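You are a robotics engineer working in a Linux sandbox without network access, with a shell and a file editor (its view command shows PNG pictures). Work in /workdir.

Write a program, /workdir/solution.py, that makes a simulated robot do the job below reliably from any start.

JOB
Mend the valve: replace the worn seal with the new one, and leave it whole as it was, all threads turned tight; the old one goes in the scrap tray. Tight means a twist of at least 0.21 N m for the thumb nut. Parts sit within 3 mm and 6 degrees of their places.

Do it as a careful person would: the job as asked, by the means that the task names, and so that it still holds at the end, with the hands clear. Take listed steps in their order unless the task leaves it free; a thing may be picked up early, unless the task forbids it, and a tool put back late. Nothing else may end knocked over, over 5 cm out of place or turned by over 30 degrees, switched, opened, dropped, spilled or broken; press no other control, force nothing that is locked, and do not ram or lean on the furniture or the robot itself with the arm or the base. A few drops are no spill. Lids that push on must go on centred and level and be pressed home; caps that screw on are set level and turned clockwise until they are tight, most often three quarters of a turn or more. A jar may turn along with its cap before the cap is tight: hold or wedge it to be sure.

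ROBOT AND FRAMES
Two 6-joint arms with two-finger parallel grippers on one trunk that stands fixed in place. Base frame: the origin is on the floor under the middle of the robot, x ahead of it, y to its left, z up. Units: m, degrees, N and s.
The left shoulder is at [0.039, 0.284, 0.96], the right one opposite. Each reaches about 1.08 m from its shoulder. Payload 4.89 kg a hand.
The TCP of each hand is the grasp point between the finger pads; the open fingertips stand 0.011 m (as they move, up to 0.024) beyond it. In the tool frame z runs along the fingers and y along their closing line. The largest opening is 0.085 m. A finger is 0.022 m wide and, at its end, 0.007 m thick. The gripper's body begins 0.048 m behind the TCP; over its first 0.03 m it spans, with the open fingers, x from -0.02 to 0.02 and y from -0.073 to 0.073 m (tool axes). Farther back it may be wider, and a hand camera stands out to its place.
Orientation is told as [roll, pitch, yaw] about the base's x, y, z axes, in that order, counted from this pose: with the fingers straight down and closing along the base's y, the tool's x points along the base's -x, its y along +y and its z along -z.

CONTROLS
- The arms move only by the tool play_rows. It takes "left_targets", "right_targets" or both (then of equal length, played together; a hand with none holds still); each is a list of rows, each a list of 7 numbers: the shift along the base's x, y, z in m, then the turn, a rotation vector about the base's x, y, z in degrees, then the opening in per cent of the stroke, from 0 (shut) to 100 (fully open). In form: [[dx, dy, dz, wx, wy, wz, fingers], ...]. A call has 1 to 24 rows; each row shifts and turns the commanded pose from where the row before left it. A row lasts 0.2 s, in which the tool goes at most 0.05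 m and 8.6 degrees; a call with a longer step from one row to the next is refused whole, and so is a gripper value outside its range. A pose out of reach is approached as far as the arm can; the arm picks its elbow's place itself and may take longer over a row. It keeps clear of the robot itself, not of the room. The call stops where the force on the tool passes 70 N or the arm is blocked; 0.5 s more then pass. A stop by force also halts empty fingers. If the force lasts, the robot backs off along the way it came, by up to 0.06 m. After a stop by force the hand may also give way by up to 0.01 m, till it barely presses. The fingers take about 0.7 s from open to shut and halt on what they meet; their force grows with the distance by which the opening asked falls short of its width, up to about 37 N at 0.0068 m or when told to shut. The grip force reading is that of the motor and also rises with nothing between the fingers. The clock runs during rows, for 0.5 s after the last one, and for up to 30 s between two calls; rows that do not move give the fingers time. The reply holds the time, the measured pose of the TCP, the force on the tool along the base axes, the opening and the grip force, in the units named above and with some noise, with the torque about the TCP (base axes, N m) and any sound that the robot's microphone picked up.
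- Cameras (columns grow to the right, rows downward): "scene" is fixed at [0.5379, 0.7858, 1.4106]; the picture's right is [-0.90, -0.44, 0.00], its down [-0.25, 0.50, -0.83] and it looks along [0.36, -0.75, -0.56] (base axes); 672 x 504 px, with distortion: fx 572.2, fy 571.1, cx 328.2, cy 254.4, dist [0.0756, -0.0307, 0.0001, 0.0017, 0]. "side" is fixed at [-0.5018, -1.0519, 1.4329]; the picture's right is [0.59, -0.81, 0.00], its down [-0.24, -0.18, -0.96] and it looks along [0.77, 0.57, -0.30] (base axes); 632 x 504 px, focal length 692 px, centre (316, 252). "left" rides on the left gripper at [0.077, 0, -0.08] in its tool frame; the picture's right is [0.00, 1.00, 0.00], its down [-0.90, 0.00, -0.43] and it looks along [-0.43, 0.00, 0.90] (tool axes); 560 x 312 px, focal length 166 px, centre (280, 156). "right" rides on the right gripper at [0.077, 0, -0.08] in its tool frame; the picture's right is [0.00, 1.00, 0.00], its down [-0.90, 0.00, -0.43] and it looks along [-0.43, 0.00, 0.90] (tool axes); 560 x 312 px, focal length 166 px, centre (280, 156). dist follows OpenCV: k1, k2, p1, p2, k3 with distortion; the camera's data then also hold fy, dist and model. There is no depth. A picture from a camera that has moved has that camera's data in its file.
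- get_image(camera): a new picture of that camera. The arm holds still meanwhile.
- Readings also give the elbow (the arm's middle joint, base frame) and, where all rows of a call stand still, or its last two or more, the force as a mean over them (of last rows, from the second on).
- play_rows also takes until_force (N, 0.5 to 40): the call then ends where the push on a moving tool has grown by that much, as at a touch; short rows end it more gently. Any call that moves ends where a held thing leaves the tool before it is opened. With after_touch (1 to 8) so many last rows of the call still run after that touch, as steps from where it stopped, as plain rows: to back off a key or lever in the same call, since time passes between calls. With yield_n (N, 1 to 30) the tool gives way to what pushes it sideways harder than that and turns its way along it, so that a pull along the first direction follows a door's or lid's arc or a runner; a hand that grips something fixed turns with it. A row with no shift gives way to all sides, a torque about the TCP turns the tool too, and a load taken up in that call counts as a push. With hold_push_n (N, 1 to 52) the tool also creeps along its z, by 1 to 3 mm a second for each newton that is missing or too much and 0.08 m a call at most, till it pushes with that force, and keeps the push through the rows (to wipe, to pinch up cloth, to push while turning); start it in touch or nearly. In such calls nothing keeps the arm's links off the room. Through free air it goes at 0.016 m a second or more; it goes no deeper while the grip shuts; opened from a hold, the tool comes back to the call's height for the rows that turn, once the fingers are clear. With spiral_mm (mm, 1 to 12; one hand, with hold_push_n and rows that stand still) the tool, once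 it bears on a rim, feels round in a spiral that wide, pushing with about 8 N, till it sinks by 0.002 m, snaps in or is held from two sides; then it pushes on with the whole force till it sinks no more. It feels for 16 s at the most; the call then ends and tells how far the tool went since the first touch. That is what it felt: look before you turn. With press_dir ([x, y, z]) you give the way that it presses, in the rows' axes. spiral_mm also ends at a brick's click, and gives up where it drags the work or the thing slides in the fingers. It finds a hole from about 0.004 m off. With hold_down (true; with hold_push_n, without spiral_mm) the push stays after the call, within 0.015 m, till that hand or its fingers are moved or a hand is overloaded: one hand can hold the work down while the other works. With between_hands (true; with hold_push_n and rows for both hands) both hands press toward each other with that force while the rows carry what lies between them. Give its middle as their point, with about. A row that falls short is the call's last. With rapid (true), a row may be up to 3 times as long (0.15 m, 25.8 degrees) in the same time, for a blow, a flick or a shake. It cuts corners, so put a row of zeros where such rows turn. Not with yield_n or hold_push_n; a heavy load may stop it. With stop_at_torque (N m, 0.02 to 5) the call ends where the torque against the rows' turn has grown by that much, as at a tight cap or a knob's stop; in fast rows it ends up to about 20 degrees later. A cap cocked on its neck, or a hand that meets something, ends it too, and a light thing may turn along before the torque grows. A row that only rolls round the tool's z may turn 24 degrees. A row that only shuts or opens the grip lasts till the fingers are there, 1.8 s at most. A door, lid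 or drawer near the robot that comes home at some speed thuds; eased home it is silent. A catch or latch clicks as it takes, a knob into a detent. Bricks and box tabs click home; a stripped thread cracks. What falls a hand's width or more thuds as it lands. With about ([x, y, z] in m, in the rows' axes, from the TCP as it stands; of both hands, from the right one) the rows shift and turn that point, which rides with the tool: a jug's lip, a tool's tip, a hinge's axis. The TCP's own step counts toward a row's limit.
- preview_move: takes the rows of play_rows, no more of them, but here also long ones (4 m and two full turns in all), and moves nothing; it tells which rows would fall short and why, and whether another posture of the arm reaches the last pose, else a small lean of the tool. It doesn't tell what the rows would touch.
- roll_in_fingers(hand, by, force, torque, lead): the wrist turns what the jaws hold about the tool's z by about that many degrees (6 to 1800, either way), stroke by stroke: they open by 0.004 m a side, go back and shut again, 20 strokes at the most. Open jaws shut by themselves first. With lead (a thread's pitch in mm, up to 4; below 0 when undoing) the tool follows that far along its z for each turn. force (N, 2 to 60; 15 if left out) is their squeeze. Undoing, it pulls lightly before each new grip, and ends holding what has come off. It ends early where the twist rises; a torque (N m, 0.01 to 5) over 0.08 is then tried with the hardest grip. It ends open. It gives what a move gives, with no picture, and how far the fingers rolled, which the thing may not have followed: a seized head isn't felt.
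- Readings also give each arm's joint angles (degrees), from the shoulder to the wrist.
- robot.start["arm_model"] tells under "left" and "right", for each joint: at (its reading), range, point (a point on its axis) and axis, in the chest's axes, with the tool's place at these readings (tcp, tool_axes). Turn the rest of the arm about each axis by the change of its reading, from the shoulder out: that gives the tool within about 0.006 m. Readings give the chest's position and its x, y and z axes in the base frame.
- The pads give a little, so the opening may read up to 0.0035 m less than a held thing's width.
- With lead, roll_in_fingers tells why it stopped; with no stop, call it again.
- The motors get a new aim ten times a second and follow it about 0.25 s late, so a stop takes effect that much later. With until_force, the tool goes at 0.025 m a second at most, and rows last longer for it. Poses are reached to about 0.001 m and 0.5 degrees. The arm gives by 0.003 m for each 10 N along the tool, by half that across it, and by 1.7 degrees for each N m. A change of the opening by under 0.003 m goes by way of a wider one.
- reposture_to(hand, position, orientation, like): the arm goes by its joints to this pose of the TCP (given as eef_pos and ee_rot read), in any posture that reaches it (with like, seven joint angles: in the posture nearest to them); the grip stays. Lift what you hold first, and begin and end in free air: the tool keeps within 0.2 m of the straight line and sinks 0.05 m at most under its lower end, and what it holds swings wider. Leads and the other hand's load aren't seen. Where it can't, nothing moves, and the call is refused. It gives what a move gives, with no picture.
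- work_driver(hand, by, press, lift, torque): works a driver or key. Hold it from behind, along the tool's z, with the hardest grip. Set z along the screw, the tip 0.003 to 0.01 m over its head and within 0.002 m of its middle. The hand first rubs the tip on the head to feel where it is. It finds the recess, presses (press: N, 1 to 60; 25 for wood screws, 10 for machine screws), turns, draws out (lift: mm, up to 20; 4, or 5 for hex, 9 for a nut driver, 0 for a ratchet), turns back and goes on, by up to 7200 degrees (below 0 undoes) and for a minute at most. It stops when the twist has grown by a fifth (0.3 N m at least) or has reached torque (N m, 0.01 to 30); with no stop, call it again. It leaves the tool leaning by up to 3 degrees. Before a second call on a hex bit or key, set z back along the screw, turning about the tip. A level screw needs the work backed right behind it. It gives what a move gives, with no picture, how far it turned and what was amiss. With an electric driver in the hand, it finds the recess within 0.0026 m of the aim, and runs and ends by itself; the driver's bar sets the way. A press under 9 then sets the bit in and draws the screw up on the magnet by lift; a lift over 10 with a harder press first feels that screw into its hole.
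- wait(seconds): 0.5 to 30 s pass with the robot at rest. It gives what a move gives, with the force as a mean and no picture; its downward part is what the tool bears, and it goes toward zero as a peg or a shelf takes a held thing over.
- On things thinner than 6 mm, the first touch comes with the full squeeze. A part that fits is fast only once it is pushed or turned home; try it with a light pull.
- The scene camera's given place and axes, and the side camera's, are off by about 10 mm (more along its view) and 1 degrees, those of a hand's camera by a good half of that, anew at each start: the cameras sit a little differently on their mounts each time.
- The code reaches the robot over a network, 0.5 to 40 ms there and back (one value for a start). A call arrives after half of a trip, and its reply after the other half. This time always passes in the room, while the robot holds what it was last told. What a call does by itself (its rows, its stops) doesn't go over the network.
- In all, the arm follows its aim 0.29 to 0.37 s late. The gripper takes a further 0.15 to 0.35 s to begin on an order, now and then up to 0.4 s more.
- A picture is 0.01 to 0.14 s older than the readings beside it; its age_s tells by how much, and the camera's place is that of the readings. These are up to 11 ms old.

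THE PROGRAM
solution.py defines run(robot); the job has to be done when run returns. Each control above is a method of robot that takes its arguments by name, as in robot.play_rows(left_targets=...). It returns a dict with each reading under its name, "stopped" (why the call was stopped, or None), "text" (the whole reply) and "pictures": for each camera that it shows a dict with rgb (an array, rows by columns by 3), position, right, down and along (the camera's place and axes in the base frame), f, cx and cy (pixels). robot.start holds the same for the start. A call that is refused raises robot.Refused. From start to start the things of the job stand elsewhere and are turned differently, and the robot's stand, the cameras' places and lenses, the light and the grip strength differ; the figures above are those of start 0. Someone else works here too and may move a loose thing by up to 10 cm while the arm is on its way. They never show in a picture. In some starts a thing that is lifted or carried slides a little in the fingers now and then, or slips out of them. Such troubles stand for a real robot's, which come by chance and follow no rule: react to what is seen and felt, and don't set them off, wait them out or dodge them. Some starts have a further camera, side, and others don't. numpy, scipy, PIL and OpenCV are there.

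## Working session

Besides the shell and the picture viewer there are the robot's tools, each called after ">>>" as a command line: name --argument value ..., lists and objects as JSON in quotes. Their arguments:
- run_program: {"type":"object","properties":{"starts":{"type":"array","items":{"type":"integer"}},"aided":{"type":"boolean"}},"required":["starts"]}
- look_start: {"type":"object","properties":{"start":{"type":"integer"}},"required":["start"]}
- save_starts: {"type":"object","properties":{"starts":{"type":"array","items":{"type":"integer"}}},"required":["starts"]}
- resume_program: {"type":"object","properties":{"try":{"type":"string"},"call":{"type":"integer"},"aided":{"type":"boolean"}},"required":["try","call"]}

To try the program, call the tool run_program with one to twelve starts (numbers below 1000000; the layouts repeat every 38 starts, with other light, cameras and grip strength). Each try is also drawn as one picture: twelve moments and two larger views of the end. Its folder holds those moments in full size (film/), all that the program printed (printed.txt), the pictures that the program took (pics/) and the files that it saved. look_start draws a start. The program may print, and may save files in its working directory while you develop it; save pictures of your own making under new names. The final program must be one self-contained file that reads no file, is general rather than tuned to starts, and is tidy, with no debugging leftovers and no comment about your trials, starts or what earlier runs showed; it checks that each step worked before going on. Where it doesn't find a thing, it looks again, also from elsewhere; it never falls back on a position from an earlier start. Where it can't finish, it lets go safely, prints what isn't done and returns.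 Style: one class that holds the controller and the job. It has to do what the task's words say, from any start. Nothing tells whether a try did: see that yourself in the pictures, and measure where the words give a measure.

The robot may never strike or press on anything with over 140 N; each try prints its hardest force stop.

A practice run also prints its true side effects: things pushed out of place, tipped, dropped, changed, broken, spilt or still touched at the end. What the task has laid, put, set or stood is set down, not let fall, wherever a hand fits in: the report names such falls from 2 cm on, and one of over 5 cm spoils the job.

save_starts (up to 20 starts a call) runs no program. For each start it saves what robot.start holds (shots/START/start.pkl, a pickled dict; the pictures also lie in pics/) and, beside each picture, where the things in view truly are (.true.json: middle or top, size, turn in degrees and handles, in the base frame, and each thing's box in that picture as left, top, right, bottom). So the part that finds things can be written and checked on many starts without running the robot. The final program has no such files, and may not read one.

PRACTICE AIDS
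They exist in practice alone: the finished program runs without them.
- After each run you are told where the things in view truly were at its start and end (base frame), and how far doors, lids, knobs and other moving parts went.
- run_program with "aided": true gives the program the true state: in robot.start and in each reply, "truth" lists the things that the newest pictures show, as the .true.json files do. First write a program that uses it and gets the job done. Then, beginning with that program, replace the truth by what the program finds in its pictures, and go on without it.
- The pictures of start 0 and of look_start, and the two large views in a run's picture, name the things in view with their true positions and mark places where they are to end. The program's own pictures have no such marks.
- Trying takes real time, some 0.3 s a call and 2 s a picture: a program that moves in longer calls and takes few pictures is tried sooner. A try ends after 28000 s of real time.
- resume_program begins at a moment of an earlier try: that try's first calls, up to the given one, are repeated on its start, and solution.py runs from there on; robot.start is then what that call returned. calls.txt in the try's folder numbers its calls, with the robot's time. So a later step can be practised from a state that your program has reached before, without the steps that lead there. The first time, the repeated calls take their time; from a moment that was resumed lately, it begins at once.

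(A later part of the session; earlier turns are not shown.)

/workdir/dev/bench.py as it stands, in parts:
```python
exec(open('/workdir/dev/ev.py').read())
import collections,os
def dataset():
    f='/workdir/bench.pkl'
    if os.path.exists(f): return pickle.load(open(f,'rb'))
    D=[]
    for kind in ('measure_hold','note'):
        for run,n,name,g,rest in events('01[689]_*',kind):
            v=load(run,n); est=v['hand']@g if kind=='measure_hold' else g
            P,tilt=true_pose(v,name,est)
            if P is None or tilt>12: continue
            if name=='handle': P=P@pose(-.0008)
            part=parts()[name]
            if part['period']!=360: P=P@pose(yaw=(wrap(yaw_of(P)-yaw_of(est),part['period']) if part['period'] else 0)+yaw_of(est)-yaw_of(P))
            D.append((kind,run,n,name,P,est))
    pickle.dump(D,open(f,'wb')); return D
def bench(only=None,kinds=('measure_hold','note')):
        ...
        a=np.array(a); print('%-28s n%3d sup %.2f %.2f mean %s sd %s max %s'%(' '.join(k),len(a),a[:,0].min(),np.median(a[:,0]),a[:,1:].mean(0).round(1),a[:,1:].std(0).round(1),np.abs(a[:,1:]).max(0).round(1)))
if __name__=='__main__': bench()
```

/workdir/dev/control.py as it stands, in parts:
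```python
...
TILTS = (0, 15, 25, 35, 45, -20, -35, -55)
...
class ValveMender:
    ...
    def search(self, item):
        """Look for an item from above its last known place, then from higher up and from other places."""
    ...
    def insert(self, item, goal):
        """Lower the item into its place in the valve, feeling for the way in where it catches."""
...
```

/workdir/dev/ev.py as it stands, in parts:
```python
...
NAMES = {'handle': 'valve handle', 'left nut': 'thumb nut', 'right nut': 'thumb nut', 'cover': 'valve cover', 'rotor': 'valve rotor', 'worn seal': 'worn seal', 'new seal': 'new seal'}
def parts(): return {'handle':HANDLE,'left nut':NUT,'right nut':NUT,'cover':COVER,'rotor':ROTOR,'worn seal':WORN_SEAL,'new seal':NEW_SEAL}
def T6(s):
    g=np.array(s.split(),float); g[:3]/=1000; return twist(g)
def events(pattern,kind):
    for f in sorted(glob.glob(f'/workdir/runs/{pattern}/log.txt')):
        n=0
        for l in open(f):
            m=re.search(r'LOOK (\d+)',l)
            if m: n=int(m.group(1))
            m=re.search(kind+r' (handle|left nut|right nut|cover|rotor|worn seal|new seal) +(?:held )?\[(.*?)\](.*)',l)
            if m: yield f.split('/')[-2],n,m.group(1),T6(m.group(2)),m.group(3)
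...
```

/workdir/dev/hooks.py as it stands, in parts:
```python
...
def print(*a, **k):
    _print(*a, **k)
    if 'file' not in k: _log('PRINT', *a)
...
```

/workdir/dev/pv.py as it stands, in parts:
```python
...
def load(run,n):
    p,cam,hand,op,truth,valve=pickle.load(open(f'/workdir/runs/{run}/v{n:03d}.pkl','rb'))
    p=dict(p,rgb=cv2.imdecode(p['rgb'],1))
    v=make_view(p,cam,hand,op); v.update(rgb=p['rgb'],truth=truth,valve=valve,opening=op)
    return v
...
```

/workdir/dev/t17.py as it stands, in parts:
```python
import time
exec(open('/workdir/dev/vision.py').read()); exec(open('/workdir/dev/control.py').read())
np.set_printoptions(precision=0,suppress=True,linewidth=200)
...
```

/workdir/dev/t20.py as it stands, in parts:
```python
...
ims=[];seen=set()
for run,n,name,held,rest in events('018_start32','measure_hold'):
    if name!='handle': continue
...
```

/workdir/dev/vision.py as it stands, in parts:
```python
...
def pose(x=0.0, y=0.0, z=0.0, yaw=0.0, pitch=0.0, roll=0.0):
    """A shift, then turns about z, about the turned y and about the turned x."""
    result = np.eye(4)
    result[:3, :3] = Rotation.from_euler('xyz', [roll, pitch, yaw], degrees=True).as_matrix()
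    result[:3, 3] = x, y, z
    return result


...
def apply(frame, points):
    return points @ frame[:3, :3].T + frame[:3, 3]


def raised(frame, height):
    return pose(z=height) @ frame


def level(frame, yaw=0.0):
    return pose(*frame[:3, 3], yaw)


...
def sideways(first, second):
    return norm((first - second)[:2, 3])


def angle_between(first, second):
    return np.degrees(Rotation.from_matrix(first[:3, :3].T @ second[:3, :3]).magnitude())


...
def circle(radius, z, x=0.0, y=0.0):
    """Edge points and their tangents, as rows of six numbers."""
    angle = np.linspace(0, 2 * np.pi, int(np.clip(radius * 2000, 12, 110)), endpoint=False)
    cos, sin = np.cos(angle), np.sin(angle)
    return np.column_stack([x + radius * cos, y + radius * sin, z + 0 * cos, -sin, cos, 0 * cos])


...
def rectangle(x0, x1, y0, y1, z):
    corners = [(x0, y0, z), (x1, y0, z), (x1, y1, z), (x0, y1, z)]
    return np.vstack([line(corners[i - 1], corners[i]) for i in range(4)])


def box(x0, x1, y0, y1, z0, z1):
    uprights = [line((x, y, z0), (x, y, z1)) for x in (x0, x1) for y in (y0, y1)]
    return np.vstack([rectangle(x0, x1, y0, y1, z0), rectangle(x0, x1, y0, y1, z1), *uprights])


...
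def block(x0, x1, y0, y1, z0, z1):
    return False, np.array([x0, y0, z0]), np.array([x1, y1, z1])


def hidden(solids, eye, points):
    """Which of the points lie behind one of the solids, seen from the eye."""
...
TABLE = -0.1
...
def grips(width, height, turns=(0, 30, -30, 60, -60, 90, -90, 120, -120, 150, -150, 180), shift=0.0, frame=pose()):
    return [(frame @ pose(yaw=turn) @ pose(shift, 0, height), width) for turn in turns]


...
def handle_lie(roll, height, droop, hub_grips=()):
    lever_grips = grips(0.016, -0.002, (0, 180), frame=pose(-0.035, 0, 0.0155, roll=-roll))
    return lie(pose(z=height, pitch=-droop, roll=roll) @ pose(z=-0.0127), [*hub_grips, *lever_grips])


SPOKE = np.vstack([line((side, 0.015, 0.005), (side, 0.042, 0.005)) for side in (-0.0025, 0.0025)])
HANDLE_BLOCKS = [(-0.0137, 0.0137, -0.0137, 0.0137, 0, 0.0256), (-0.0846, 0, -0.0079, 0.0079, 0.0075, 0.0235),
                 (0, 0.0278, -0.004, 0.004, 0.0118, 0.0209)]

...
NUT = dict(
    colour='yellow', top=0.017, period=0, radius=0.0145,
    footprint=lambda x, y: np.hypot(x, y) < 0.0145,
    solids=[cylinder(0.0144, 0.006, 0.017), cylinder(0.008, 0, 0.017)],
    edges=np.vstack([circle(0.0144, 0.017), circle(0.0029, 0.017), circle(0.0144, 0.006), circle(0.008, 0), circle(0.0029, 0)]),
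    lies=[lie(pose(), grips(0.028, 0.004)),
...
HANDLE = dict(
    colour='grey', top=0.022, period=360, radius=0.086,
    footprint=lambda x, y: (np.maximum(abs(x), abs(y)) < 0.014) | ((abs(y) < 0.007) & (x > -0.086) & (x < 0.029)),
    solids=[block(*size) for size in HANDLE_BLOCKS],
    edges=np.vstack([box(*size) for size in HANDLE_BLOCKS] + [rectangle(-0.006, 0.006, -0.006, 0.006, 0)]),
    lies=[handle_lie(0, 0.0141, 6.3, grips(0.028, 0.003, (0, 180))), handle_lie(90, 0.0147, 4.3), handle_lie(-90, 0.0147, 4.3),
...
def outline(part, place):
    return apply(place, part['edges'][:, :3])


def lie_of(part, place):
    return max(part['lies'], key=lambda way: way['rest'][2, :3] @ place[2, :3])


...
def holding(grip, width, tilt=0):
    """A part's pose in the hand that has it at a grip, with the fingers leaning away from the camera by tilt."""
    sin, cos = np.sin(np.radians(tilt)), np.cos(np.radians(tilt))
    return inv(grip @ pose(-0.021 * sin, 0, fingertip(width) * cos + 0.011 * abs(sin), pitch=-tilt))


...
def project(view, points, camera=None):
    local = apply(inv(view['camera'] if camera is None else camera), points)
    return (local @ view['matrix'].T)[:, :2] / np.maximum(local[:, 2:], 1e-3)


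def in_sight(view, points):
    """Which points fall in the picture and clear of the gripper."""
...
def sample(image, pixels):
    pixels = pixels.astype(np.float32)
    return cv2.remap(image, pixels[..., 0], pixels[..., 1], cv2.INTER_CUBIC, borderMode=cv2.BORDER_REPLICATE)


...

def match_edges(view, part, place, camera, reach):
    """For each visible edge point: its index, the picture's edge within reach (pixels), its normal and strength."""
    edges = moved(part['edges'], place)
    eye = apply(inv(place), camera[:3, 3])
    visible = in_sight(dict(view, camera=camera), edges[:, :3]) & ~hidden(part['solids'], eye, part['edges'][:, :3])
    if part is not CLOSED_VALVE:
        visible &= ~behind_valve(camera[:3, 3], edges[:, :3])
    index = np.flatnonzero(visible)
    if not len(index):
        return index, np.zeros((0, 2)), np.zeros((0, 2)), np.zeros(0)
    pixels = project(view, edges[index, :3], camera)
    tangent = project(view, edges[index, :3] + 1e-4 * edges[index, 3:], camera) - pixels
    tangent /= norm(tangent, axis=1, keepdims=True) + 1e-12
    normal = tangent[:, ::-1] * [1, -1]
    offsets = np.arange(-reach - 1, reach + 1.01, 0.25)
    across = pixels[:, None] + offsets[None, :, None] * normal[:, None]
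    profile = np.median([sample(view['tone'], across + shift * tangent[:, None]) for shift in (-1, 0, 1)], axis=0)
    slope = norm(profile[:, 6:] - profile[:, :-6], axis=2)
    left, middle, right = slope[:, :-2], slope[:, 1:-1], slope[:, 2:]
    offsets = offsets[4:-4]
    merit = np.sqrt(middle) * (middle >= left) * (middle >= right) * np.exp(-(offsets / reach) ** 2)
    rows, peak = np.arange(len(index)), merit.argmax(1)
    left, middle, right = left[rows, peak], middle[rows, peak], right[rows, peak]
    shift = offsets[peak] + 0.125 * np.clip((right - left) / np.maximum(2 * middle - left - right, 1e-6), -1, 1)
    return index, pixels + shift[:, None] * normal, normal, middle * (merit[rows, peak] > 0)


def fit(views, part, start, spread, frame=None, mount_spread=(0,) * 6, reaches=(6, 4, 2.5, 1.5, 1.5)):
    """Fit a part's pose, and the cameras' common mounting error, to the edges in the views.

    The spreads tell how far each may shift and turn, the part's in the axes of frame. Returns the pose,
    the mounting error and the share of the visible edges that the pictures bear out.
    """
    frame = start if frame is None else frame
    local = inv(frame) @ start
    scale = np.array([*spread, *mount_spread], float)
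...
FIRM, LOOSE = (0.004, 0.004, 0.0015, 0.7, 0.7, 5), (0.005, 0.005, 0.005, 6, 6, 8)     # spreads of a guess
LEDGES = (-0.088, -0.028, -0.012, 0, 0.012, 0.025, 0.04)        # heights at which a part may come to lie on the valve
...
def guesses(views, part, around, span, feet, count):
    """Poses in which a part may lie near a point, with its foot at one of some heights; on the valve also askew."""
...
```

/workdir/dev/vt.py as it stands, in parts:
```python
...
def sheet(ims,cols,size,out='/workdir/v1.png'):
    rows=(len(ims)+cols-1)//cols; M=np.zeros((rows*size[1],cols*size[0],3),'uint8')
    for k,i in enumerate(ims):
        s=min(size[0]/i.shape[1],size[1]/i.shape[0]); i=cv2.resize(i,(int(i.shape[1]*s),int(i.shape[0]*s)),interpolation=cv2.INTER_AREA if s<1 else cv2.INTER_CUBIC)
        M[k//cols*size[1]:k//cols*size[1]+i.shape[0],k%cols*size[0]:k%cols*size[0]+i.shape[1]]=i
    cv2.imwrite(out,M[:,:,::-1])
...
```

```bash
cd /workdir && cat > dev/t22.py <<'E'
exec(open('/workdir/dev/bench.py').read().replace("if __name__=='__main__': bench()",""))
src=open('/workdir/dev/vision.py').read()
a=src.index('def match_edges'); b=src.index('def fit(')
def variant(sig,floor):
    s=src[a:b].replace("    rows, peak =","""    x, y = np.meshgrid(*[np.linspace(-part['radius'], part['radius'], 30)] * 2)
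    inside = part['footprint'](x, y)
    pts = apply(place, np.column_stack([x[inside], y[inside], np.full(inside.sum(), part['top'])]))
    pts = pts[in_sight(view, pts)]
    if len(pts):
        own = np.median(sample(view['tone'], project(view, pts, camera)[None])[0], 0)
        off = norm(profile - own, axis=2) / norm(own)
        merit = merit * (%f + np.exp(-(np.minimum(off[:, :-8], off[:, 8:]) / %f) ** 2))
    rows, peak ="""%(floor,sig))
    exec(s,globals())
print('base'); bench(['handle'])
for sig,floor in ((.2,.3),(.3,.1),(.15,.5)):
    print(sig,floor); variant(sig,floor); bench(['handle'])
exec(src[a:b])
E=HANDLE['edges']; HANDLE['edges']=E[E[:,0]>-.0845]; print('no end'); bench(['handle'])
E
time python dev/t22.py
```

```text
base
handle meas table            n 14 sup 0.62 0.73 mean [-0.7  0.  -0.7  0. ] sd [1.1 0.4 1.2 0.3] max [4.3 0.8 2.3 0.4]
handle meas valve            n 30 sup 0.63 0.75 mean [-0.9 -0.1  0.  -0. ] sd [1.  0.4 0.9 0.2] max [4.6 1.3 3.2 0.4]
handle note table            n 40 sup 0.61 0.73 mean [-0.3  0.1  0.6  0.3] sd [0.7 0.5 0.7 0.6] max [1.7 1.6 1.8 1.4]
handle note valve            n 28 sup 0.65 0.77 mean [-0.3  0.1  0.3  0.1] sd [1.1 0.5 0.9 0.3] max [2.9 1.5 2.3 0.9]
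0.2 0.3
handle meas table            n 14 sup 0.59 0.72 mean [-0.7  0.  -0.7  0. ] sd [1.1 0.4 1.2 0.3] max [4.3 0.8 2.3 0.4]
handle meas valve            n 30 sup 0.55 0.76 mean [-1.  -0.  -0.1 -0. ] sd [1.1 0.4 1.2 0.2] max [4.6 0.9 2.9 0.4]
handle note table            n 40 sup 0.63 0.76 mean [-0.1  0.1  0.2 -0. ] sd [0.7 0.4 0.9 0.4] max [1.7 1.  1.7 1.1]
handle note valve            n 28 sup 0.67 0.76 mean [-0.2  0.1 -0.   0.1] sd [0.8 0.4 0.8 0.3] max [2.5 1.5 2.3 0.8]
0.3 0.1
handle meas table            n 14 sup 0.59 0.72 mean [-0.7  0.  -0.7  0. ] sd [1.1 0.4 1.2 0.3] max [4.3 0.8 2.3 0.4]
handle meas valve            n 30 sup 0.55 0.76 mean [-0.9 -0.  -0.2 -0. ] sd [1.  0.4 1.  0.2] max [4.6 0.8 2.8 0.5]
handle note table            n 40 sup 0.59 0.76 mean [-0.1  0.2  0.3  0. ] sd [0.7 0.4 0.9 0.5] max [1.7 1.  2.5 1.4]
handle note valve            n 28 sup 0.66 0.76 mean [-0.3  0.1  0.1  0.1] sd [0.8 0.4 0.9 0.3] max [2.4 1.5 2.3 0.9]
0.15 0.5
handle meas table            n 14 sup 0.60 0.72 mean [-0.7  0.  -0.7  0. ] sd [1.1 0.4 1.2 0.3] max [4.2 0.8 2.3 0.4]
handle meas valve            n 30 sup 0.56 0.76 mean [-1.1 -0.  -0.2 -0. ] sd [1.1 0.4 1.2 0.2] max [4.6 0.9 2.9 0.5]
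handle note table            n 40 sup 0.62 0.75 mean [-0.1  0.2  0.  -0. ] sd [0.7 0.4 0.9 0.4] max [1.7 1.  1.7 1.1]
handle note valve            n 28 sup 0.67 0.76 mean [-0.2  0.1 -0.1  0.1] sd [0.8 0.5 0.7 0.3] max [2.5 1.5 1.5 0.8]
no end
handle meas table            n 14 sup 0.63 0.75 mean [-2.   0.   0.2  0. ] sd [1.3 0.4 0.9 0.3] max [4.4 0.9 1.8 0.4]
handle meas valve            n 30 sup 0.63 0.78 mean [-2.  -0.1  1.  -0. ] sd [1.  0.5 0.8 0.2] max [5.  1.3 3.1 0.4]
handle note table            n 40 sup 0.60 0.75 mean [-0.2  0.1  0.5  0.3] sd [0.7 0.5 0.6 0.6] max [1.6 1.3 1.5 1.5]
handle note valve            n 28 sup 0.70 0.78 mean [0.2 0.1 0.  0.1] sd [0.8 0.5 0.6 0.3] max [2.4 1.5 1.1 0.9]
real	0m13.547s
user	0m13.614s
sys	0m0.116s
```

```bash
cd /workdir && cat > dev/t23.py <<'E'
exec(open('/workdir/dev/bench.py').read().replace("if __name__=='__main__': bench()",""))
R=collections.defaultdict(list); last=None
for kind,run,n,name,P,est in dataset():
    if kind!='measure_hold': continue
    v=load(run,n); h=inv(v['hand'])@P; part=parts()[name]
    tilt=min(TILTS if 0 else (0,15,25,35,45,-20),key=lambda t:angle_between(holding(*part['lies'][0]['grips'][0],t),inv(v['hand'])@est))
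    nom=holding(*part['lies'][0]['grips'][0],tilt); d=six(inv(nom)@h)
    if (run,name,abs(P[1,3])<.1)!=last:
        R[name.split()[-1]].append(d)
        if np.abs(d[:3]).max()>2.2 or np.abs(d[5])>2 and 'nut' not in name: print(run,n,name,tilt,d.round(1))
    last=(run,name,abs(P[1,3])<.1)
for k,a in R.items(): a=np.array(a); print(k,len(a),a.mean(0).round(1),a.std(0).round(1))
ims=[]
for run,n in (('018_start32',58),('018_start20',58),('018_start10',58),('018_start14',64)):
    v=load(run,n); im=((v['rgb'][105:215,235:325]/255.)**.55*255).astype('uint8'); ims.append(cv2.resize(im,None,fx=5,fy=5,interpolation=cv2.INTER_CUBIC))
sheet(ims,4,(450,550))
E
python dev/t23.py
```

```text
016_start1 25 cover 0 [-1.  -0.6 -2.6 -0.1  0.1 -4.3]
016_start6 25 cover 15 [-0.4  0.2 -2.6 -0.2  0.   0.1]
016_start6 32 worn seal 35 [ 0.2 -0.5 -2.2 -0.   0.   0.3]
016_start6 41 rotor 15 [ 0.7  0.  -2.3 -0.   0.   0.3]
016_start6 59 handle 15 [ 2.7 -0.5 -1.6 -0.3 -0.3 -0.6]
018_start10 15 handle 0 [ 2.2 -0.6  1.8 -0.2 -0.7  0.1]
018_start12 27 rotor 0 [-0.9 -0.3 -4.2  0.   0.   0.1]
018_start19 44 cover 0 [-0.1 -0.3 -2.5  0.3  0.3  5.7]
018_start22 31 worn seal 25 [ 1.3  0.1 -1.4  0.2 -0.1  6.8]
018_start32 15 handle 0 [ 2.5 -0.7  0.4  0.1 -0.6 -0.1]
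018_start36 15 handle 0 [ 1.   0.3  2.3 -0.1 -1.   0.1]
018_start36 18 right nut 0 [-0.3 -0.4 -4.2 -0.3 -0.1 -0. ]
018_start36 27 rotor 0 [-2.3 -0.  -0.3 -0.2 -0.1  0.3]
018_start36 31 worn seal 35 [ 0.3 -0.1  0.3  0.2  0.2  4. ]
handle 28 [ 0.4 -0.   0.6  0.  -0.2  0. ] [1.  0.3 0.9 0.2 0.4 0.3]
nut 54 [-0.  -0.1 -0.2 -0.  -0.  -0. ] [0.5 0.3 0.9 0.2 0.2 0. ]
cover 28 [-0.2 -0.1 -0.6 -0.  -0.  -0.1] [0.6 0.3 1.  0.2 0.2 1.4]
rotor 28 [-0.6 -0.  -0.4 -0.   0.1 -0. ] [0.9 0.3 1.1 0.2 0.1 0.4]
seal 28 [ 0.2  0.1 -0.6  0.1  0.1  0.4] [0.5 0.3 0.7 0.1 0.2 1.5]
```

View /workdir/v1.png

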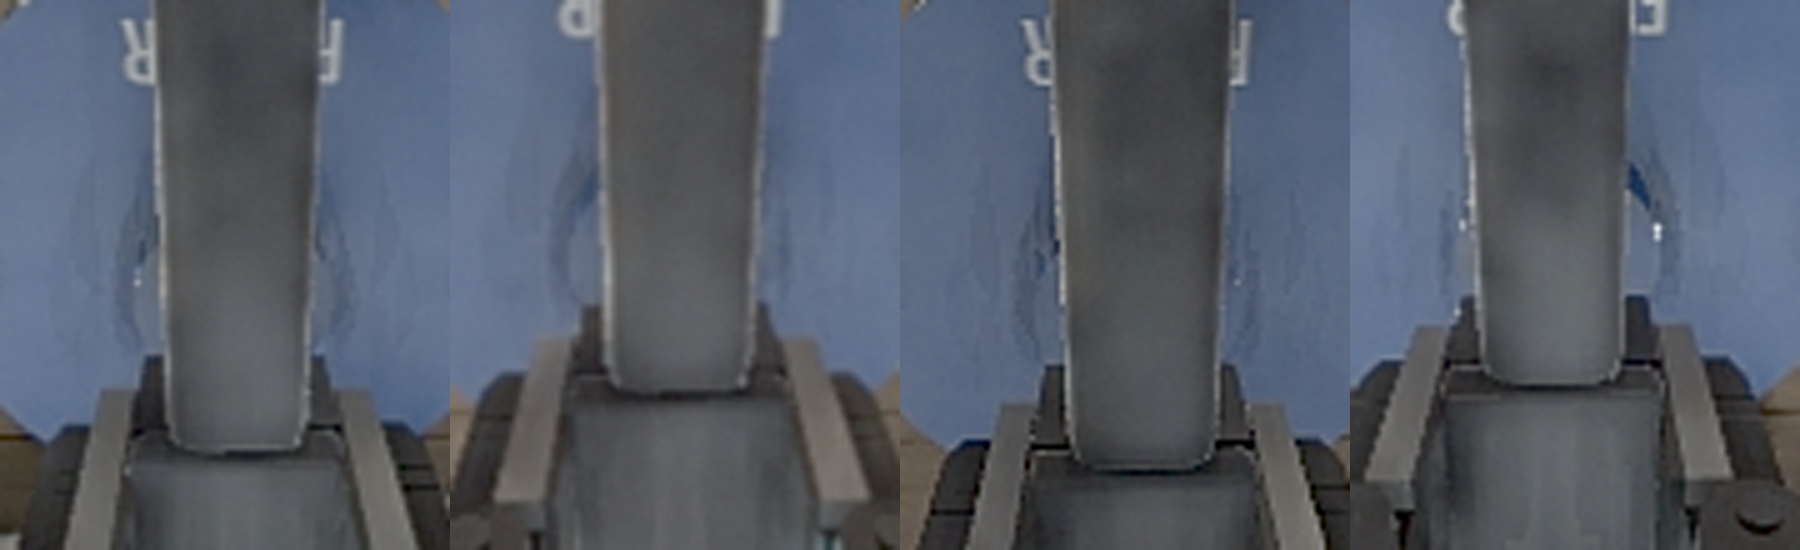

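```bash
cd /workdir && cat > dev/t24.py <<'E'
exec(open('/workdir/dev/bench.py').read().replace("if __name__=='__main__': bench()",""))
D=[]; last=None
for kind,run,n,name,P,est in dataset():
    if kind!='measure_hold': continue
    v=load(run,n); part=parts()[name]
    tilt=min((0,15,25,35,45,-20),key=lambda t:angle_between(holding(*part['lies'][0]['grips'][0],t),inv(v['hand'])@est))
    if (run,name,abs(P[1,3])<.1)!=last and abs(P[1,3])<.1: D.append((name.split()[-1],v,part,P,holding(*part['lies'][0]['grips'][0],tilt)))
    last=(run,name,abs(P[1,3])<.1)
def test(label,sp):
    R=collections.defaultdict(list)
    for name,v,part,P,nom in D:
        g=v['hand']@nom
        if sp: pl,_,s=fit([v],part,g,(*sp,4 if part['period'] in (60,180) else .3),frame=v['hand']@pose(z=-.016))
        else: pl,s=g,0
        R[name].append([s,*(pl-P)[:3,3]*1000,six(inv(P)@pl)[4]])
    print(label)
    for k,a in sorted(R.items()):
        a=np.array(a); print('  %-8s n%3d sup %.2f %.2f mean %s rms %s max %s'%(k,len(a),a[:,0].min(),np.median(a[:,0]),a[:,1:].mean(0).round(1),np.sqrt((a[:,1:]**2).mean(0)).round(2),np.abs(a[:,1:]).max(0).round(1)))
test('nominal',None)
for sp in ((.003,.0007,.003,.7,4),(.0005,.0007,.003,.7,1),(.0002,.0007,.003,.7,.3),(.0001,.0007,.003,.7,.1)): test(sp,sp)
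E
python dev/t24.py
```

```text
nominal
  cover    n 14 sup 0.00 0.00 mean [-0.2 -0.   0.6 -0. ] rms [0.53 0.28 1.22 0.2 ] max [1.  0.5 2.5 0.4]
  handle   n 14 sup 0.00 0.00 mean [-0.1  0.  -0.2  0.1] rms [0.93 0.23 0.8  0.29] max [2.8 0.5 1.5 0.9]
  nut      n 28 sup 0.00 0.00 mean [ 0.1  0.1 -0.1 -0. ] rms [0.52 0.27 0.75 0.18] max [1.2 0.5 2.  0.4]
  rotor    n 14 sup 0.00 0.00 mean [ 0.1  0.   0.2 -0.1] rms [0.82 0.23 0.94 0.17] max [1.6 0.6 2.3 0.4]
  seal     n 14 sup 0.00 0.00 mean [-0.1 -0.   0.5 -0.1] rms [0.38 0.28 0.76 0.19] max [0.8 0.5 1.2 0.4]
(0.003, 0.0007, 0.003, 0.7, 4)
  cover    n 14 sup 0.56 0.78 mean [ 0.2 -0.   0.7 -0. ] rms [0.4  0.43 1.01 0.32] max [0.9 0.9 2.3 0.5]
  handle   n 14 sup 0.57 0.75 mean [-0.8  0.   0.1  1.5] rms [1.47 0.32 1.13 1.64] max [4.4 0.6 2.9 2.6]
  nut      n 28 sup 0.85 0.91 mean [ 0.4  0.   0.1 -0.5] rms [0.64 0.34 0.68 0.82] max [1.6 0.8 2.  1.8]
  rotor    n 14 sup 0.69 0.77 mean [ 0.2  0.   0.1 -0.4] rms [0.55 0.37 0.79 0.69] max [1.7 0.8 2.1 1.2]
  seal     n 14 sup 0.55 0.68 mean [-0.3 -0.1  0.5 -0.9] rms [0.48 0.36 0.84 1.01] max [1.  0.7 1.6 1.7]
(0.0005, 0.0007, 0.003, 0.7, 1)
  cover    n 14 sup 0.56 0.78 mean [ 0.2 -0.   0.7 -0. ] rms [0.38 0.43 1.01 0.29] max [0.9 0.9 2.2 0.5]
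  handle   n 14 sup 0.53 0.73 mean [-0.5  0.1  0.   0.7] rms [1.05 0.31 0.96 0.89] max [3.2 0.6 2.4 1.8]
  nut      n 28 sup 0.79 0.90 mean [ 0.1  0.   0.4 -0.1] rms [0.49 0.34 0.83 0.32] max [1.1 0.8 2.7 0.7]
  rotor    n 14 sup 0.67 0.78 mean [ 0.1  0.   0.1 -0.2] rms [0.25 0.39 0.77 0.49] max [0.6 0.8 1.7 1.2]
  seal     n 14 sup 0.54 0.68 mean [-0.2 -0.1  0.5 -0.6] rms [0.39 0.36 0.86 0.75] max [0.7 0.6 1.6 1.3]
(0.0002, 0.0007, 0.003, 0.7, 0.3)
  cover    n 14 sup 0.55 0.76 mean [ 0.   0.   0.8 -0. ] rms [0.37 0.44 1.05 0.19] max [0.8 0.8 2.2 0.4]
  handle   n 14 sup 0.56 0.70 mean [-0.2  0.1  0.2  0.1] rms [0.95 0.3  0.98 0.31] max [3.  0.6 2.4 0.9]
  nut      n 28 sup 0.78 0.89 mean [ 0.1  0.   0.4 -0.1] rms [0.51 0.34 0.87 0.19] max [1.1 0.8 2.8 0.4]
  rotor    n 14 sup 0.58 0.72 mean [ 0.1  0.   0.  -0.1] rms [0.59 0.38 0.83 0.26] max [1.2 0.8 1.9 0.7]
  seal     n 14 sup 0.53 0.66 mean [-0.2 -0.1  0.6 -0.2] rms [0.36 0.33 0.95 0.27] max [0.7 0.6 1.4 0.5]
(0.0001, 0.0007, 0.003, 0.7, 0.1)
  cover    n 14 sup 0.55 0.69 mean [-0.1  0.   0.9 -0. ] rms [0.49 0.42 1.08 0.2 ] max [0.9 0.8 2.2 0.4]
  handle   n 14 sup 0.54 0.69 mean [-0.2  0.1  0.1  0.1] rms [0.98 0.3  0.99 0.29] max [3.  0.6 2.4 0.9]
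  nut      n 28 sup 0.79 0.89 mean [ 0.1  0.   0.4 -0. ] rms [0.51 0.35 0.88 0.18] max [1.1 0.8 2.9 0.4]
  rotor    n 14 sup 0.56 0.69 mean [ 0.1  0.   0.  -0.1] rms [0.79 0.36 0.87 0.17] max [1.6 0.8 2.1 0.4]
  seal     n 14 sup 0.50 0.66 mean [-0.2 -0.1  0.7 -0.1] rms [0.41 0.32 1.   0.2 ] max [0.8 0.6 1.5 0.4]
```

```bash
cd /workdir && cat > dev/t25.py <<'E'
exec(open('/workdir/dev/bench.py').read().replace("if __name__=='__main__': bench()",""))
D=[(kind,load(run,n),P) for kind,run,n,name,P,est in dataset() if name=='handle']
def model(p):
    hx,hy,hz,lx,ly,l0,l1,px,py,p0,p1,lj,cap,z0=np.array(p)/1000
    B=[(-hx,hx,-hy,hy,z0,hz),(-lx,-lj,-ly,ly,l0,l1),(0,px,-py,py,p0,p1)]
    E=[box(*b) for b in B]+[rectangle(-0.006, 0.006, -0.006, 0.006, 0)]
    if cap: E.append(rectangle(-hx,hx,-hy,hy,cap))
    return dict(HANDLE,solids=[block(*b) for b in B],edges=np.vstack(E))
def score(p,show=False,sub=1):
    part=model(p); rng=np.random.default_rng(0); R=collections.defaultdict(list)
    for kind,v,P in D[::sub]:
        g=pose(*rng.normal(0,.001,2),rng.normal(0,.0005))@P
        if kind=='measure_hold': pl,_,s=fit([v],part,g,(0.003, 0.0007, 0.003, 0.7, 4, 0.3),frame=v['hand']@pose(z=-.016))
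        else: pl,_,s=fit([v],part,g,FIRM,frame=level(g))
        R[kind[:4],abs(P[1,3])<.1].append([s,*(pl-P)[:3,3]*1000,six(inv(P)@pl)[4]])
    if show:
        for k,a in sorted(R.items()):
            a=np.array(a); print('  ',k,len(a),'sup %.2f %.2f mean %s rms %s'%(a[:,0].min(),np.median(a[:,0]),a[:,1:].mean(0).round(1),np.sqrt((a[:,1:]**2).mean(0)).round(2)))
    a=np.vstack(list(R.values())); return np.sqrt((a[:,1:]**2).mean(0))@[1,1,.5,.4]-6*a[:,0].mean()
p=[13.7,13.7,25.6,84.6,7.9,7.5,23.5,27.8,4,11.8,20.9,0,0,0]
print(score(p,True))
for lj,cap in ((13.7,0),(13.7,20),(15,19)):
    q=list(p); q[11:13]=lj,cap; print(lj,cap,score(q,True))
q=list(p); q[11]=14; best=score(q)
for step in (.8,.4):
  for i in (0,1,2,3,4,5,6,7,10,11,13):
    for d in (step,-step):
        r=list(q); r[i]+=d; s=score(r)
        if s<best-.01: best,q=s,r; break
print(np.round(q,1),score(q,True))
E
time python dev/t25.py
```

```text
   ('meas', np.False_) 14 sup 0.62 0.73 mean [-0.7  0.  -0.7  2.1] rms [1.31 0.39 1.39 2.33]
   ('meas', np.True_) 30 sup 0.63 0.75 mean [-0.9 -0.1  0.   1.5] rms [1.3  0.43 0.94 1.61]
   ('note', np.False_) 40 sup 0.61 0.73 mean [-0.3  0.1  0.6  0. ] rms [0.75 0.53 0.96 0.1 ]
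   ('note', np.True_) 28 sup 0.65 0.77 mean [-0.3  0.1  0.3  0.1] rms [1.12 0.48 0.91 0.16]
-1.9005484841481382
   ('meas', np.False_) 14 sup 0.62 0.75 mean [-0.7  0.  -0.7  2.1] rms [1.1  0.4  1.24 2.2 ]
   ('meas', np.True_) 30 sup 0.63 0.76 mean [-0.8 -0.1  0.   1.1] rms [1.26 0.44 1.   1.35]
   ('note', np.False_) 40 sup 0.58 0.70 mean [-0.3  0.   0.6  0. ] rms [0.75 0.54 0.97 0.11]
   ('note', np.True_) 28 sup 0.67 0.75 mean [-0.3  0.1  0.4  0.1] rms [1.16 0.5  0.93 0.14]
13.7 0 -1.9273752655235405
   ('meas', np.False_) 14 sup 0.62 0.75 mean [-0.6  0.  -0.7  2.1] rms [1.01 0.4  1.25 2.22]
   ('meas', np.True_) 30 sup 0.63 0.75 mean [-0.8 -0.1  0.   1.1] rms [1.26 0.44 1.   1.3 ]
   ('note', np.False_) 40 sup 0.57 0.70 mean [-0.3  0.   0.6  0. ] rms [0.77 0.55 0.98 0.1 ]
   ('note', np.True_) 28 sup 0.69 0.74 mean [-0.2  0.1  0.3  0.1] rms [1.16 0.45 0.93 0.16]
13.7 20 -1.9180022078577923
   ('meas', np.False_) 14 sup 0.58 0.73 mean [-0.5  0.  -0.8  2.4] rms [0.78 0.4  1.28 2.62]
   ('meas', np.True_) 30 sup 0.62 0.74 mean [-0.9 -0.1  0.1  1.7] rms [1.3  0.45 0.99 1.81]
   ('note', np.False_) 40 sup 0.59 0.71 mean [-0.3  0.   0.7  0. ] rms [0.76 0.55 0.99 0.12]
   ('note', np.True_) 28 sup 0.61 0.76 mean [-0.1  0.1  0.5  0.1] rms [1.17 0.48 0.98 0.17]
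15 19 -1.8122319849397845
   ('meas', np.False_) 14 sup 0.58 0.75 mean [ 0.   0.  -0.3  0.9] rms [0.57 0.42 0.95 1.23]
   ('meas', np.True_) 30 sup 0.65 0.75 mean [-0.2 -0.1  0.3  0.1] rms [0.7  0.49 0.88 0.51]
   ('note', np.False_) 40 sup 0.56 0.72 mean [-0.1  0.   0.6 -0. ] rms [0.68 0.47 0.94 0.11]
   ('note', np.True_) 28 sup 0.69 0.75 mean [-0.1  0.1  0.5 -0. ] rms [0.89 0.52 1.01 0.13]
[13.7 14.1 25.2 84.6  7.9  8.7 24.7 26.6  4.  11.8 20.1 15.2  0.  -0.4] -2.5422208400846205
real	1m34.828s
user	1m33.539s
sys	0m0.366s
```

```bash
cd /workdir && python - <<'E'
p='dev/vision.py'; s=open(p).read()
s=s.replace("""HANDLE_BLOCKS = [(-0.0137, 0.0137, -0.0137, 0.0137, 0, 0.0256), (-0.0846, 0, -0.0079, 0.0079, 0.0075, 0.0235),
                 (0, 0.0278, -0.004, 0.004, 0.0118, 0.0209)]""","""HANDLE_BLOCKS = [(-0.0137, 0.0137, -0.014, 0.014, 0, 0.0252), (-0.0846, -0.0152, -0.0079, 0.0079, 0.0087, 0.0247),
                 (0, 0.0266, -0.004, 0.004, 0.0118, 0.0201)]""")
s=s.replace("grips(0.016, -0.002, (0, 180), frame=pose(-0.035, 0, 0.0155, roll=-roll))","grips(0.018, -0.002, (0, 180), frame=pose(-0.035, 0, 0.0167, roll=-roll))")
s=s.replace('''def match_edges(''','''def overlap(view, part, place):
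    """How well the silhouette of a part's solids and the patch of its colour in the picture coincide."""
    corners = project(view, outline(part, place))
    pixels = np.stack(np.meshgrid(*np.linspace(corners.min(0) - 6, corners.max(0) + 6, 50).T), -1)
    camera = inv(place) @ view['camera']
    far = apply(camera, np.insert(pixels.reshape(-1, 2), 2, 1, axis=1) @ inv(view['matrix']).T)
    inside = hidden(part['solids'], camera[:3, 3], far)
    like = sample(view['likeness'][part['colour']], pixels).ravel()
    return like[inside].sum() / (np.maximum(like, inside).sum() + 1)


def socket_shows(view, place):
    """Whether the upper face of the handle's hub has a dark middle."""
    face = place @ pose(z=0.0127) @ inv(level(lie_of(HANDLE, place)['rest'])[:4, :4]) 
    return False


def match_edges(''')
open(p,'w').write(s)
E
python - <<'E'
p='/workdir/dev/vision.py'; s=open(p).read()
a=s.index('def socket_shows'); b=s.index('def match_edges')
s=s[:a]+'''def socket_shows(view, place):
    """Whether the upper face of the handle's hub has a dark middle."""
    face = raised(level(place @ pose(z=0.0127)), 0.013)
    tones = sample(view['tone'], project(view, apply(face, np.vstack([np.zeros(3), circle(0.0105, 0)[:, :3]])))[None])[0].mean(1)
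    return tones[0] / np.median(tones)


'''+s[b:]
open(p,'w').write(s)
E
cat > dev/t26.py <<'E'
exec(open('/workdir/dev/ev.py').read())
def inspects(pattern):
    for f in sorted(glob.glob(f'/workdir/runs/{pattern}/log.txt')):
        L=open(f).read().split('\n'); run=f.split('/')[-2]; rough=None
        for i,l in enumerate(L):
            m=re.search(r'recognise \w+ \[(.*?)\]',l)
            if m: rough=T6(m.group(1))
            m=re.search(r'> inspect (\w+ ?\w*)',l)
            if m:
                ns=[int(x.split()[-1]) for x in L[i:i+30] if 'LOOK' in x][:2]
                if len(ns)==2: yield run,ns,m.group(1).strip(),rough
def main(pat,which):
  for run,ns,name,rough in inspects(pat):
    part=parts()[name]
    if not any(w in name for w in which): continue
    views=[load(run,n) for n in ns]; x,y=rough[:2,3]
    t=min([t for t in views[0]['truth']+views[1]['truth'] if t['name']==NAMES[name]],key=lambda t:sideways(inv(views[0]['valve'])@pose(*t['centre']),rough))
    c=(inv(views[0]['valve'])@pose(*t['centre']))[:3,3]
    feet = [TABLE, *(LEDGES if sideways(rough, pose()) < 0.15 else ())]
    best={}
    for st in [rough]+guesses(views, part, (x, y), 0.05, feet, 3):
        pl,_,sup=fit(views,part,st,LOOSE,frame=level(st)); ov=np.mean([overlap(v,part,pl) for v in views])
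        cen=apply(pl,np.array([0,0,.0085]) if part is NUT else np.array([-.0285,0,.013]))
        k=[w is lie_of(part,pl) for w in part['lies']].index(True)
        if part is NUT and k==1 and norm(cen-c)>.0035: k='1x'
        if k not in best or sup+ov>sum(best[k][:2]): best[k]=(sup,ov,norm(cen-c)*1000,*([socket_shows(v,pl) for v in views] if part is HANDLE else []))
    print(run[2:],ns[0],name[-4:],'t',t['tilt'],' | '.join('%s: '%k+' '.join(('%.2f'%z)[1:] if j!=2 else '%.0f'%z for j,z in enumerate(b)) for k,b in sorted(best.items(),key=lambda kb:-sum(kb[1][:2]))))
if __name__=='__main__': main('01[678]*',('nut','handle'))
E
python dev/t26.py
```

```text
6_start1 22  nut t 0 0: .87 .84 0 | 2: .64 .84 6 | 1x: .50 .74 6
6_start1 55  nut t 0 0: .90 .77 0 | 2: .72 .77 6 | 1x: .58 .72 6
6_start1 65 ndle t 6 0: .78 .85 1 .00 .97 | 3: .66 .83 3 .00 .98 | 1: .67 .80 3 .98 .95 | 2: .64 .79 3 .00 .97
6_start6 19  nut t 0 0: .85 .85 2 | 2: .63 .84 8 | 1x: .46 .75 8
7_start18 23  nut t 90 1: .66 .79 0 | 1x: .60 .74 5 | 0: .59 .67 10 | 2: .54 .66 5
7_start8 16 ndle t 90 0: .62 .81 5 .02 .01 | 1: .57 .80 2 .02 .00 | 3: .51 .75 3 .02 .00 | 2: .49 .72 6 .02 .00
7_start8 22 ndle t 6 0: .64 .83 1 .99 .01 | 1: .52 .78 2 .99 .00 | 3: .55 .75 2 .99 .01 | 2: .50 .73 3 .99 .02
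7_start8 30 ndle t 3 0: .64 .71 2 .02 .02 | 3: .62 .68 1 .02 .02 | 2: .55 .68 2 .02 .02 | 1: .52 .65 2 .02 .01
7_start8 38 ndle t 178 3: .62 .81 2 .46 .48 | 0: .62 .78 5 .45 .46 | 2: .56 .77 4 .47 .47 | 1: .53 .75 5 .46 .40
7_start8 44 ndle t 178 0: .58 .83 5 .48 .46 | 3: .56 .81 2 .46 .47 | 1: .53 .75 4 .49 .47 | 2: .46 .74 4 .49 .46
7_start8 46 ndle t 178 3: .65 .81 2 .44 .49 | 0: .55 .82 4 .44 .48 | 1: .56 .80 4 .44 .49 | 2: .52 .80 5 .41 .47
7_start8 49 ndle t 178 0: .59 .82 6 .49 .49 | 3: .56 .82 2 .48 .48 | 1: .49 .81 3 .48 .47 | 2: .45 .71 3 .51 .48
7_start8 55 ndle t 178 0: .59 .83 5 .53 .47 | 3: .57 .82 3 .51 .46 | 1: .54 .80 3 .52 .46 | 2: .50 .72 5 .53 .46
7_start8 63 ndle t 178 3: .64 .82 2 .46 .49 | 0: .56 .83 6 .50 .46 | 1: .57 .79 5 .47 .44 | 2: .57 .76 3 .49 .47
7_start8 69 ndle t 178 3: .63 .84 1 .47 .46 | 0: .62 .83 4 .49 .46 | 1: .58 .80 5 .49 .44 | 2: .55 .75 5 .44 .44
7_start8 77 ndle t 178 0: .60 .83 5 .49 .49 | 3: .58 .82 2 .47 .44 | 2: .51 .71 6 .48 .48 | 1: .49 .72 7 .49 .49
7_start8 85 ndle t 178 3: .63 .81 3 .46 .48 | 1: .59 .81 4 .49 .45 | 0: .55 .82 6 .45 .50 | 2: .59 .76 3 .46 .49
7_start8 91 ndle t 178 3: .56 .83 2 .45 .46 | 0: .54 .84 5 .53 .47 | 2: .56 .80 5 .57 .47 | 1: .54 .75 3 .49 .47
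7_start8 97 ndle t 178 0: .58 .82 5 .46 .48 | 3: .58 .80 3 .47 .47 | 2: .56 .79 5 .44 .45 | 1: .52 .75 2 .46 .48
7_start8 103 ndle t 178 3: .61 .82 3 .48 .48 | 0: .62 .80 6 .50 .45 | 1: .58 .74 3 .48 .57 | 2: .49 .73 3 .44 .61
7_start8 111 ndle t 178 3: .64 .82 3 .44 .43 | 0: .61 .84 5 .47 .46 | 2: .57 .79 2 .45 .47 | 1: .54 .81 5 .44 .47
7_start8 119 ndle t 178 3: .64 .81 3 .46 .54 | 0: .58 .84 5 .48 .54 | 1: .56 .80 5 .44 .49 | 2: .48 .72 3 .44 .53
7_start9 23  nut t 90 1x: .63 .22 206 | 2: .50 .25 201 | 0: .47 .25 186
7_start9 27  nut t 90 1: .59 .79 2 | 1x: .67 .70 6 | 0: .47 .65 5 | 2: .44 .63 6
8_start14 50  nut t 0 0: .88 .76 2 | 2: .70 .76 6 | 1x: .70 .74 4 | 1: .57 .75 3
8_start19 70 ndle t 6 0: .69 .83 2 .01 .99 | 3: .64 .83 2 .00 .99 | 2: .61 .80 4 .00 .99 | 1: .53 .76 2 .00 .99
8_start22 64 ndle t 6 0: .63 .80 1 .02 .03 | 2: .59 .76 8 .01 .02 | 1: .58 .76 2 .01 .03 | 3: .58 .76 2 .01 .02
8_start32 62 ndle t 6 0: .70 .84 2 .03 .01 | 3: .65 .83 2 .02 .02 | 2: .64 .82 3 .01 .00 | 1: .61 .84 4 .01 .01
8_start32 70 ndle t 6 0: .74 .86 1 .02 .00 | 2: .67 .80 3 .00 .00 | 3: .62 .84 2 .01 .99 | 1: .60 .79 3 .01 .98
8_start32 78 ndle t 6 0: .73 .86 1 .99 .99 | 3: .62 .83 3 .98 .00 | 1: .58 .82 3 .98 .98 | 2: .61 .72 4 .98 .99
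8_start36 54  nut t 0 0: .90 .82 0 | 2: .70 .82 6 | 1x: .50 .71 5
```

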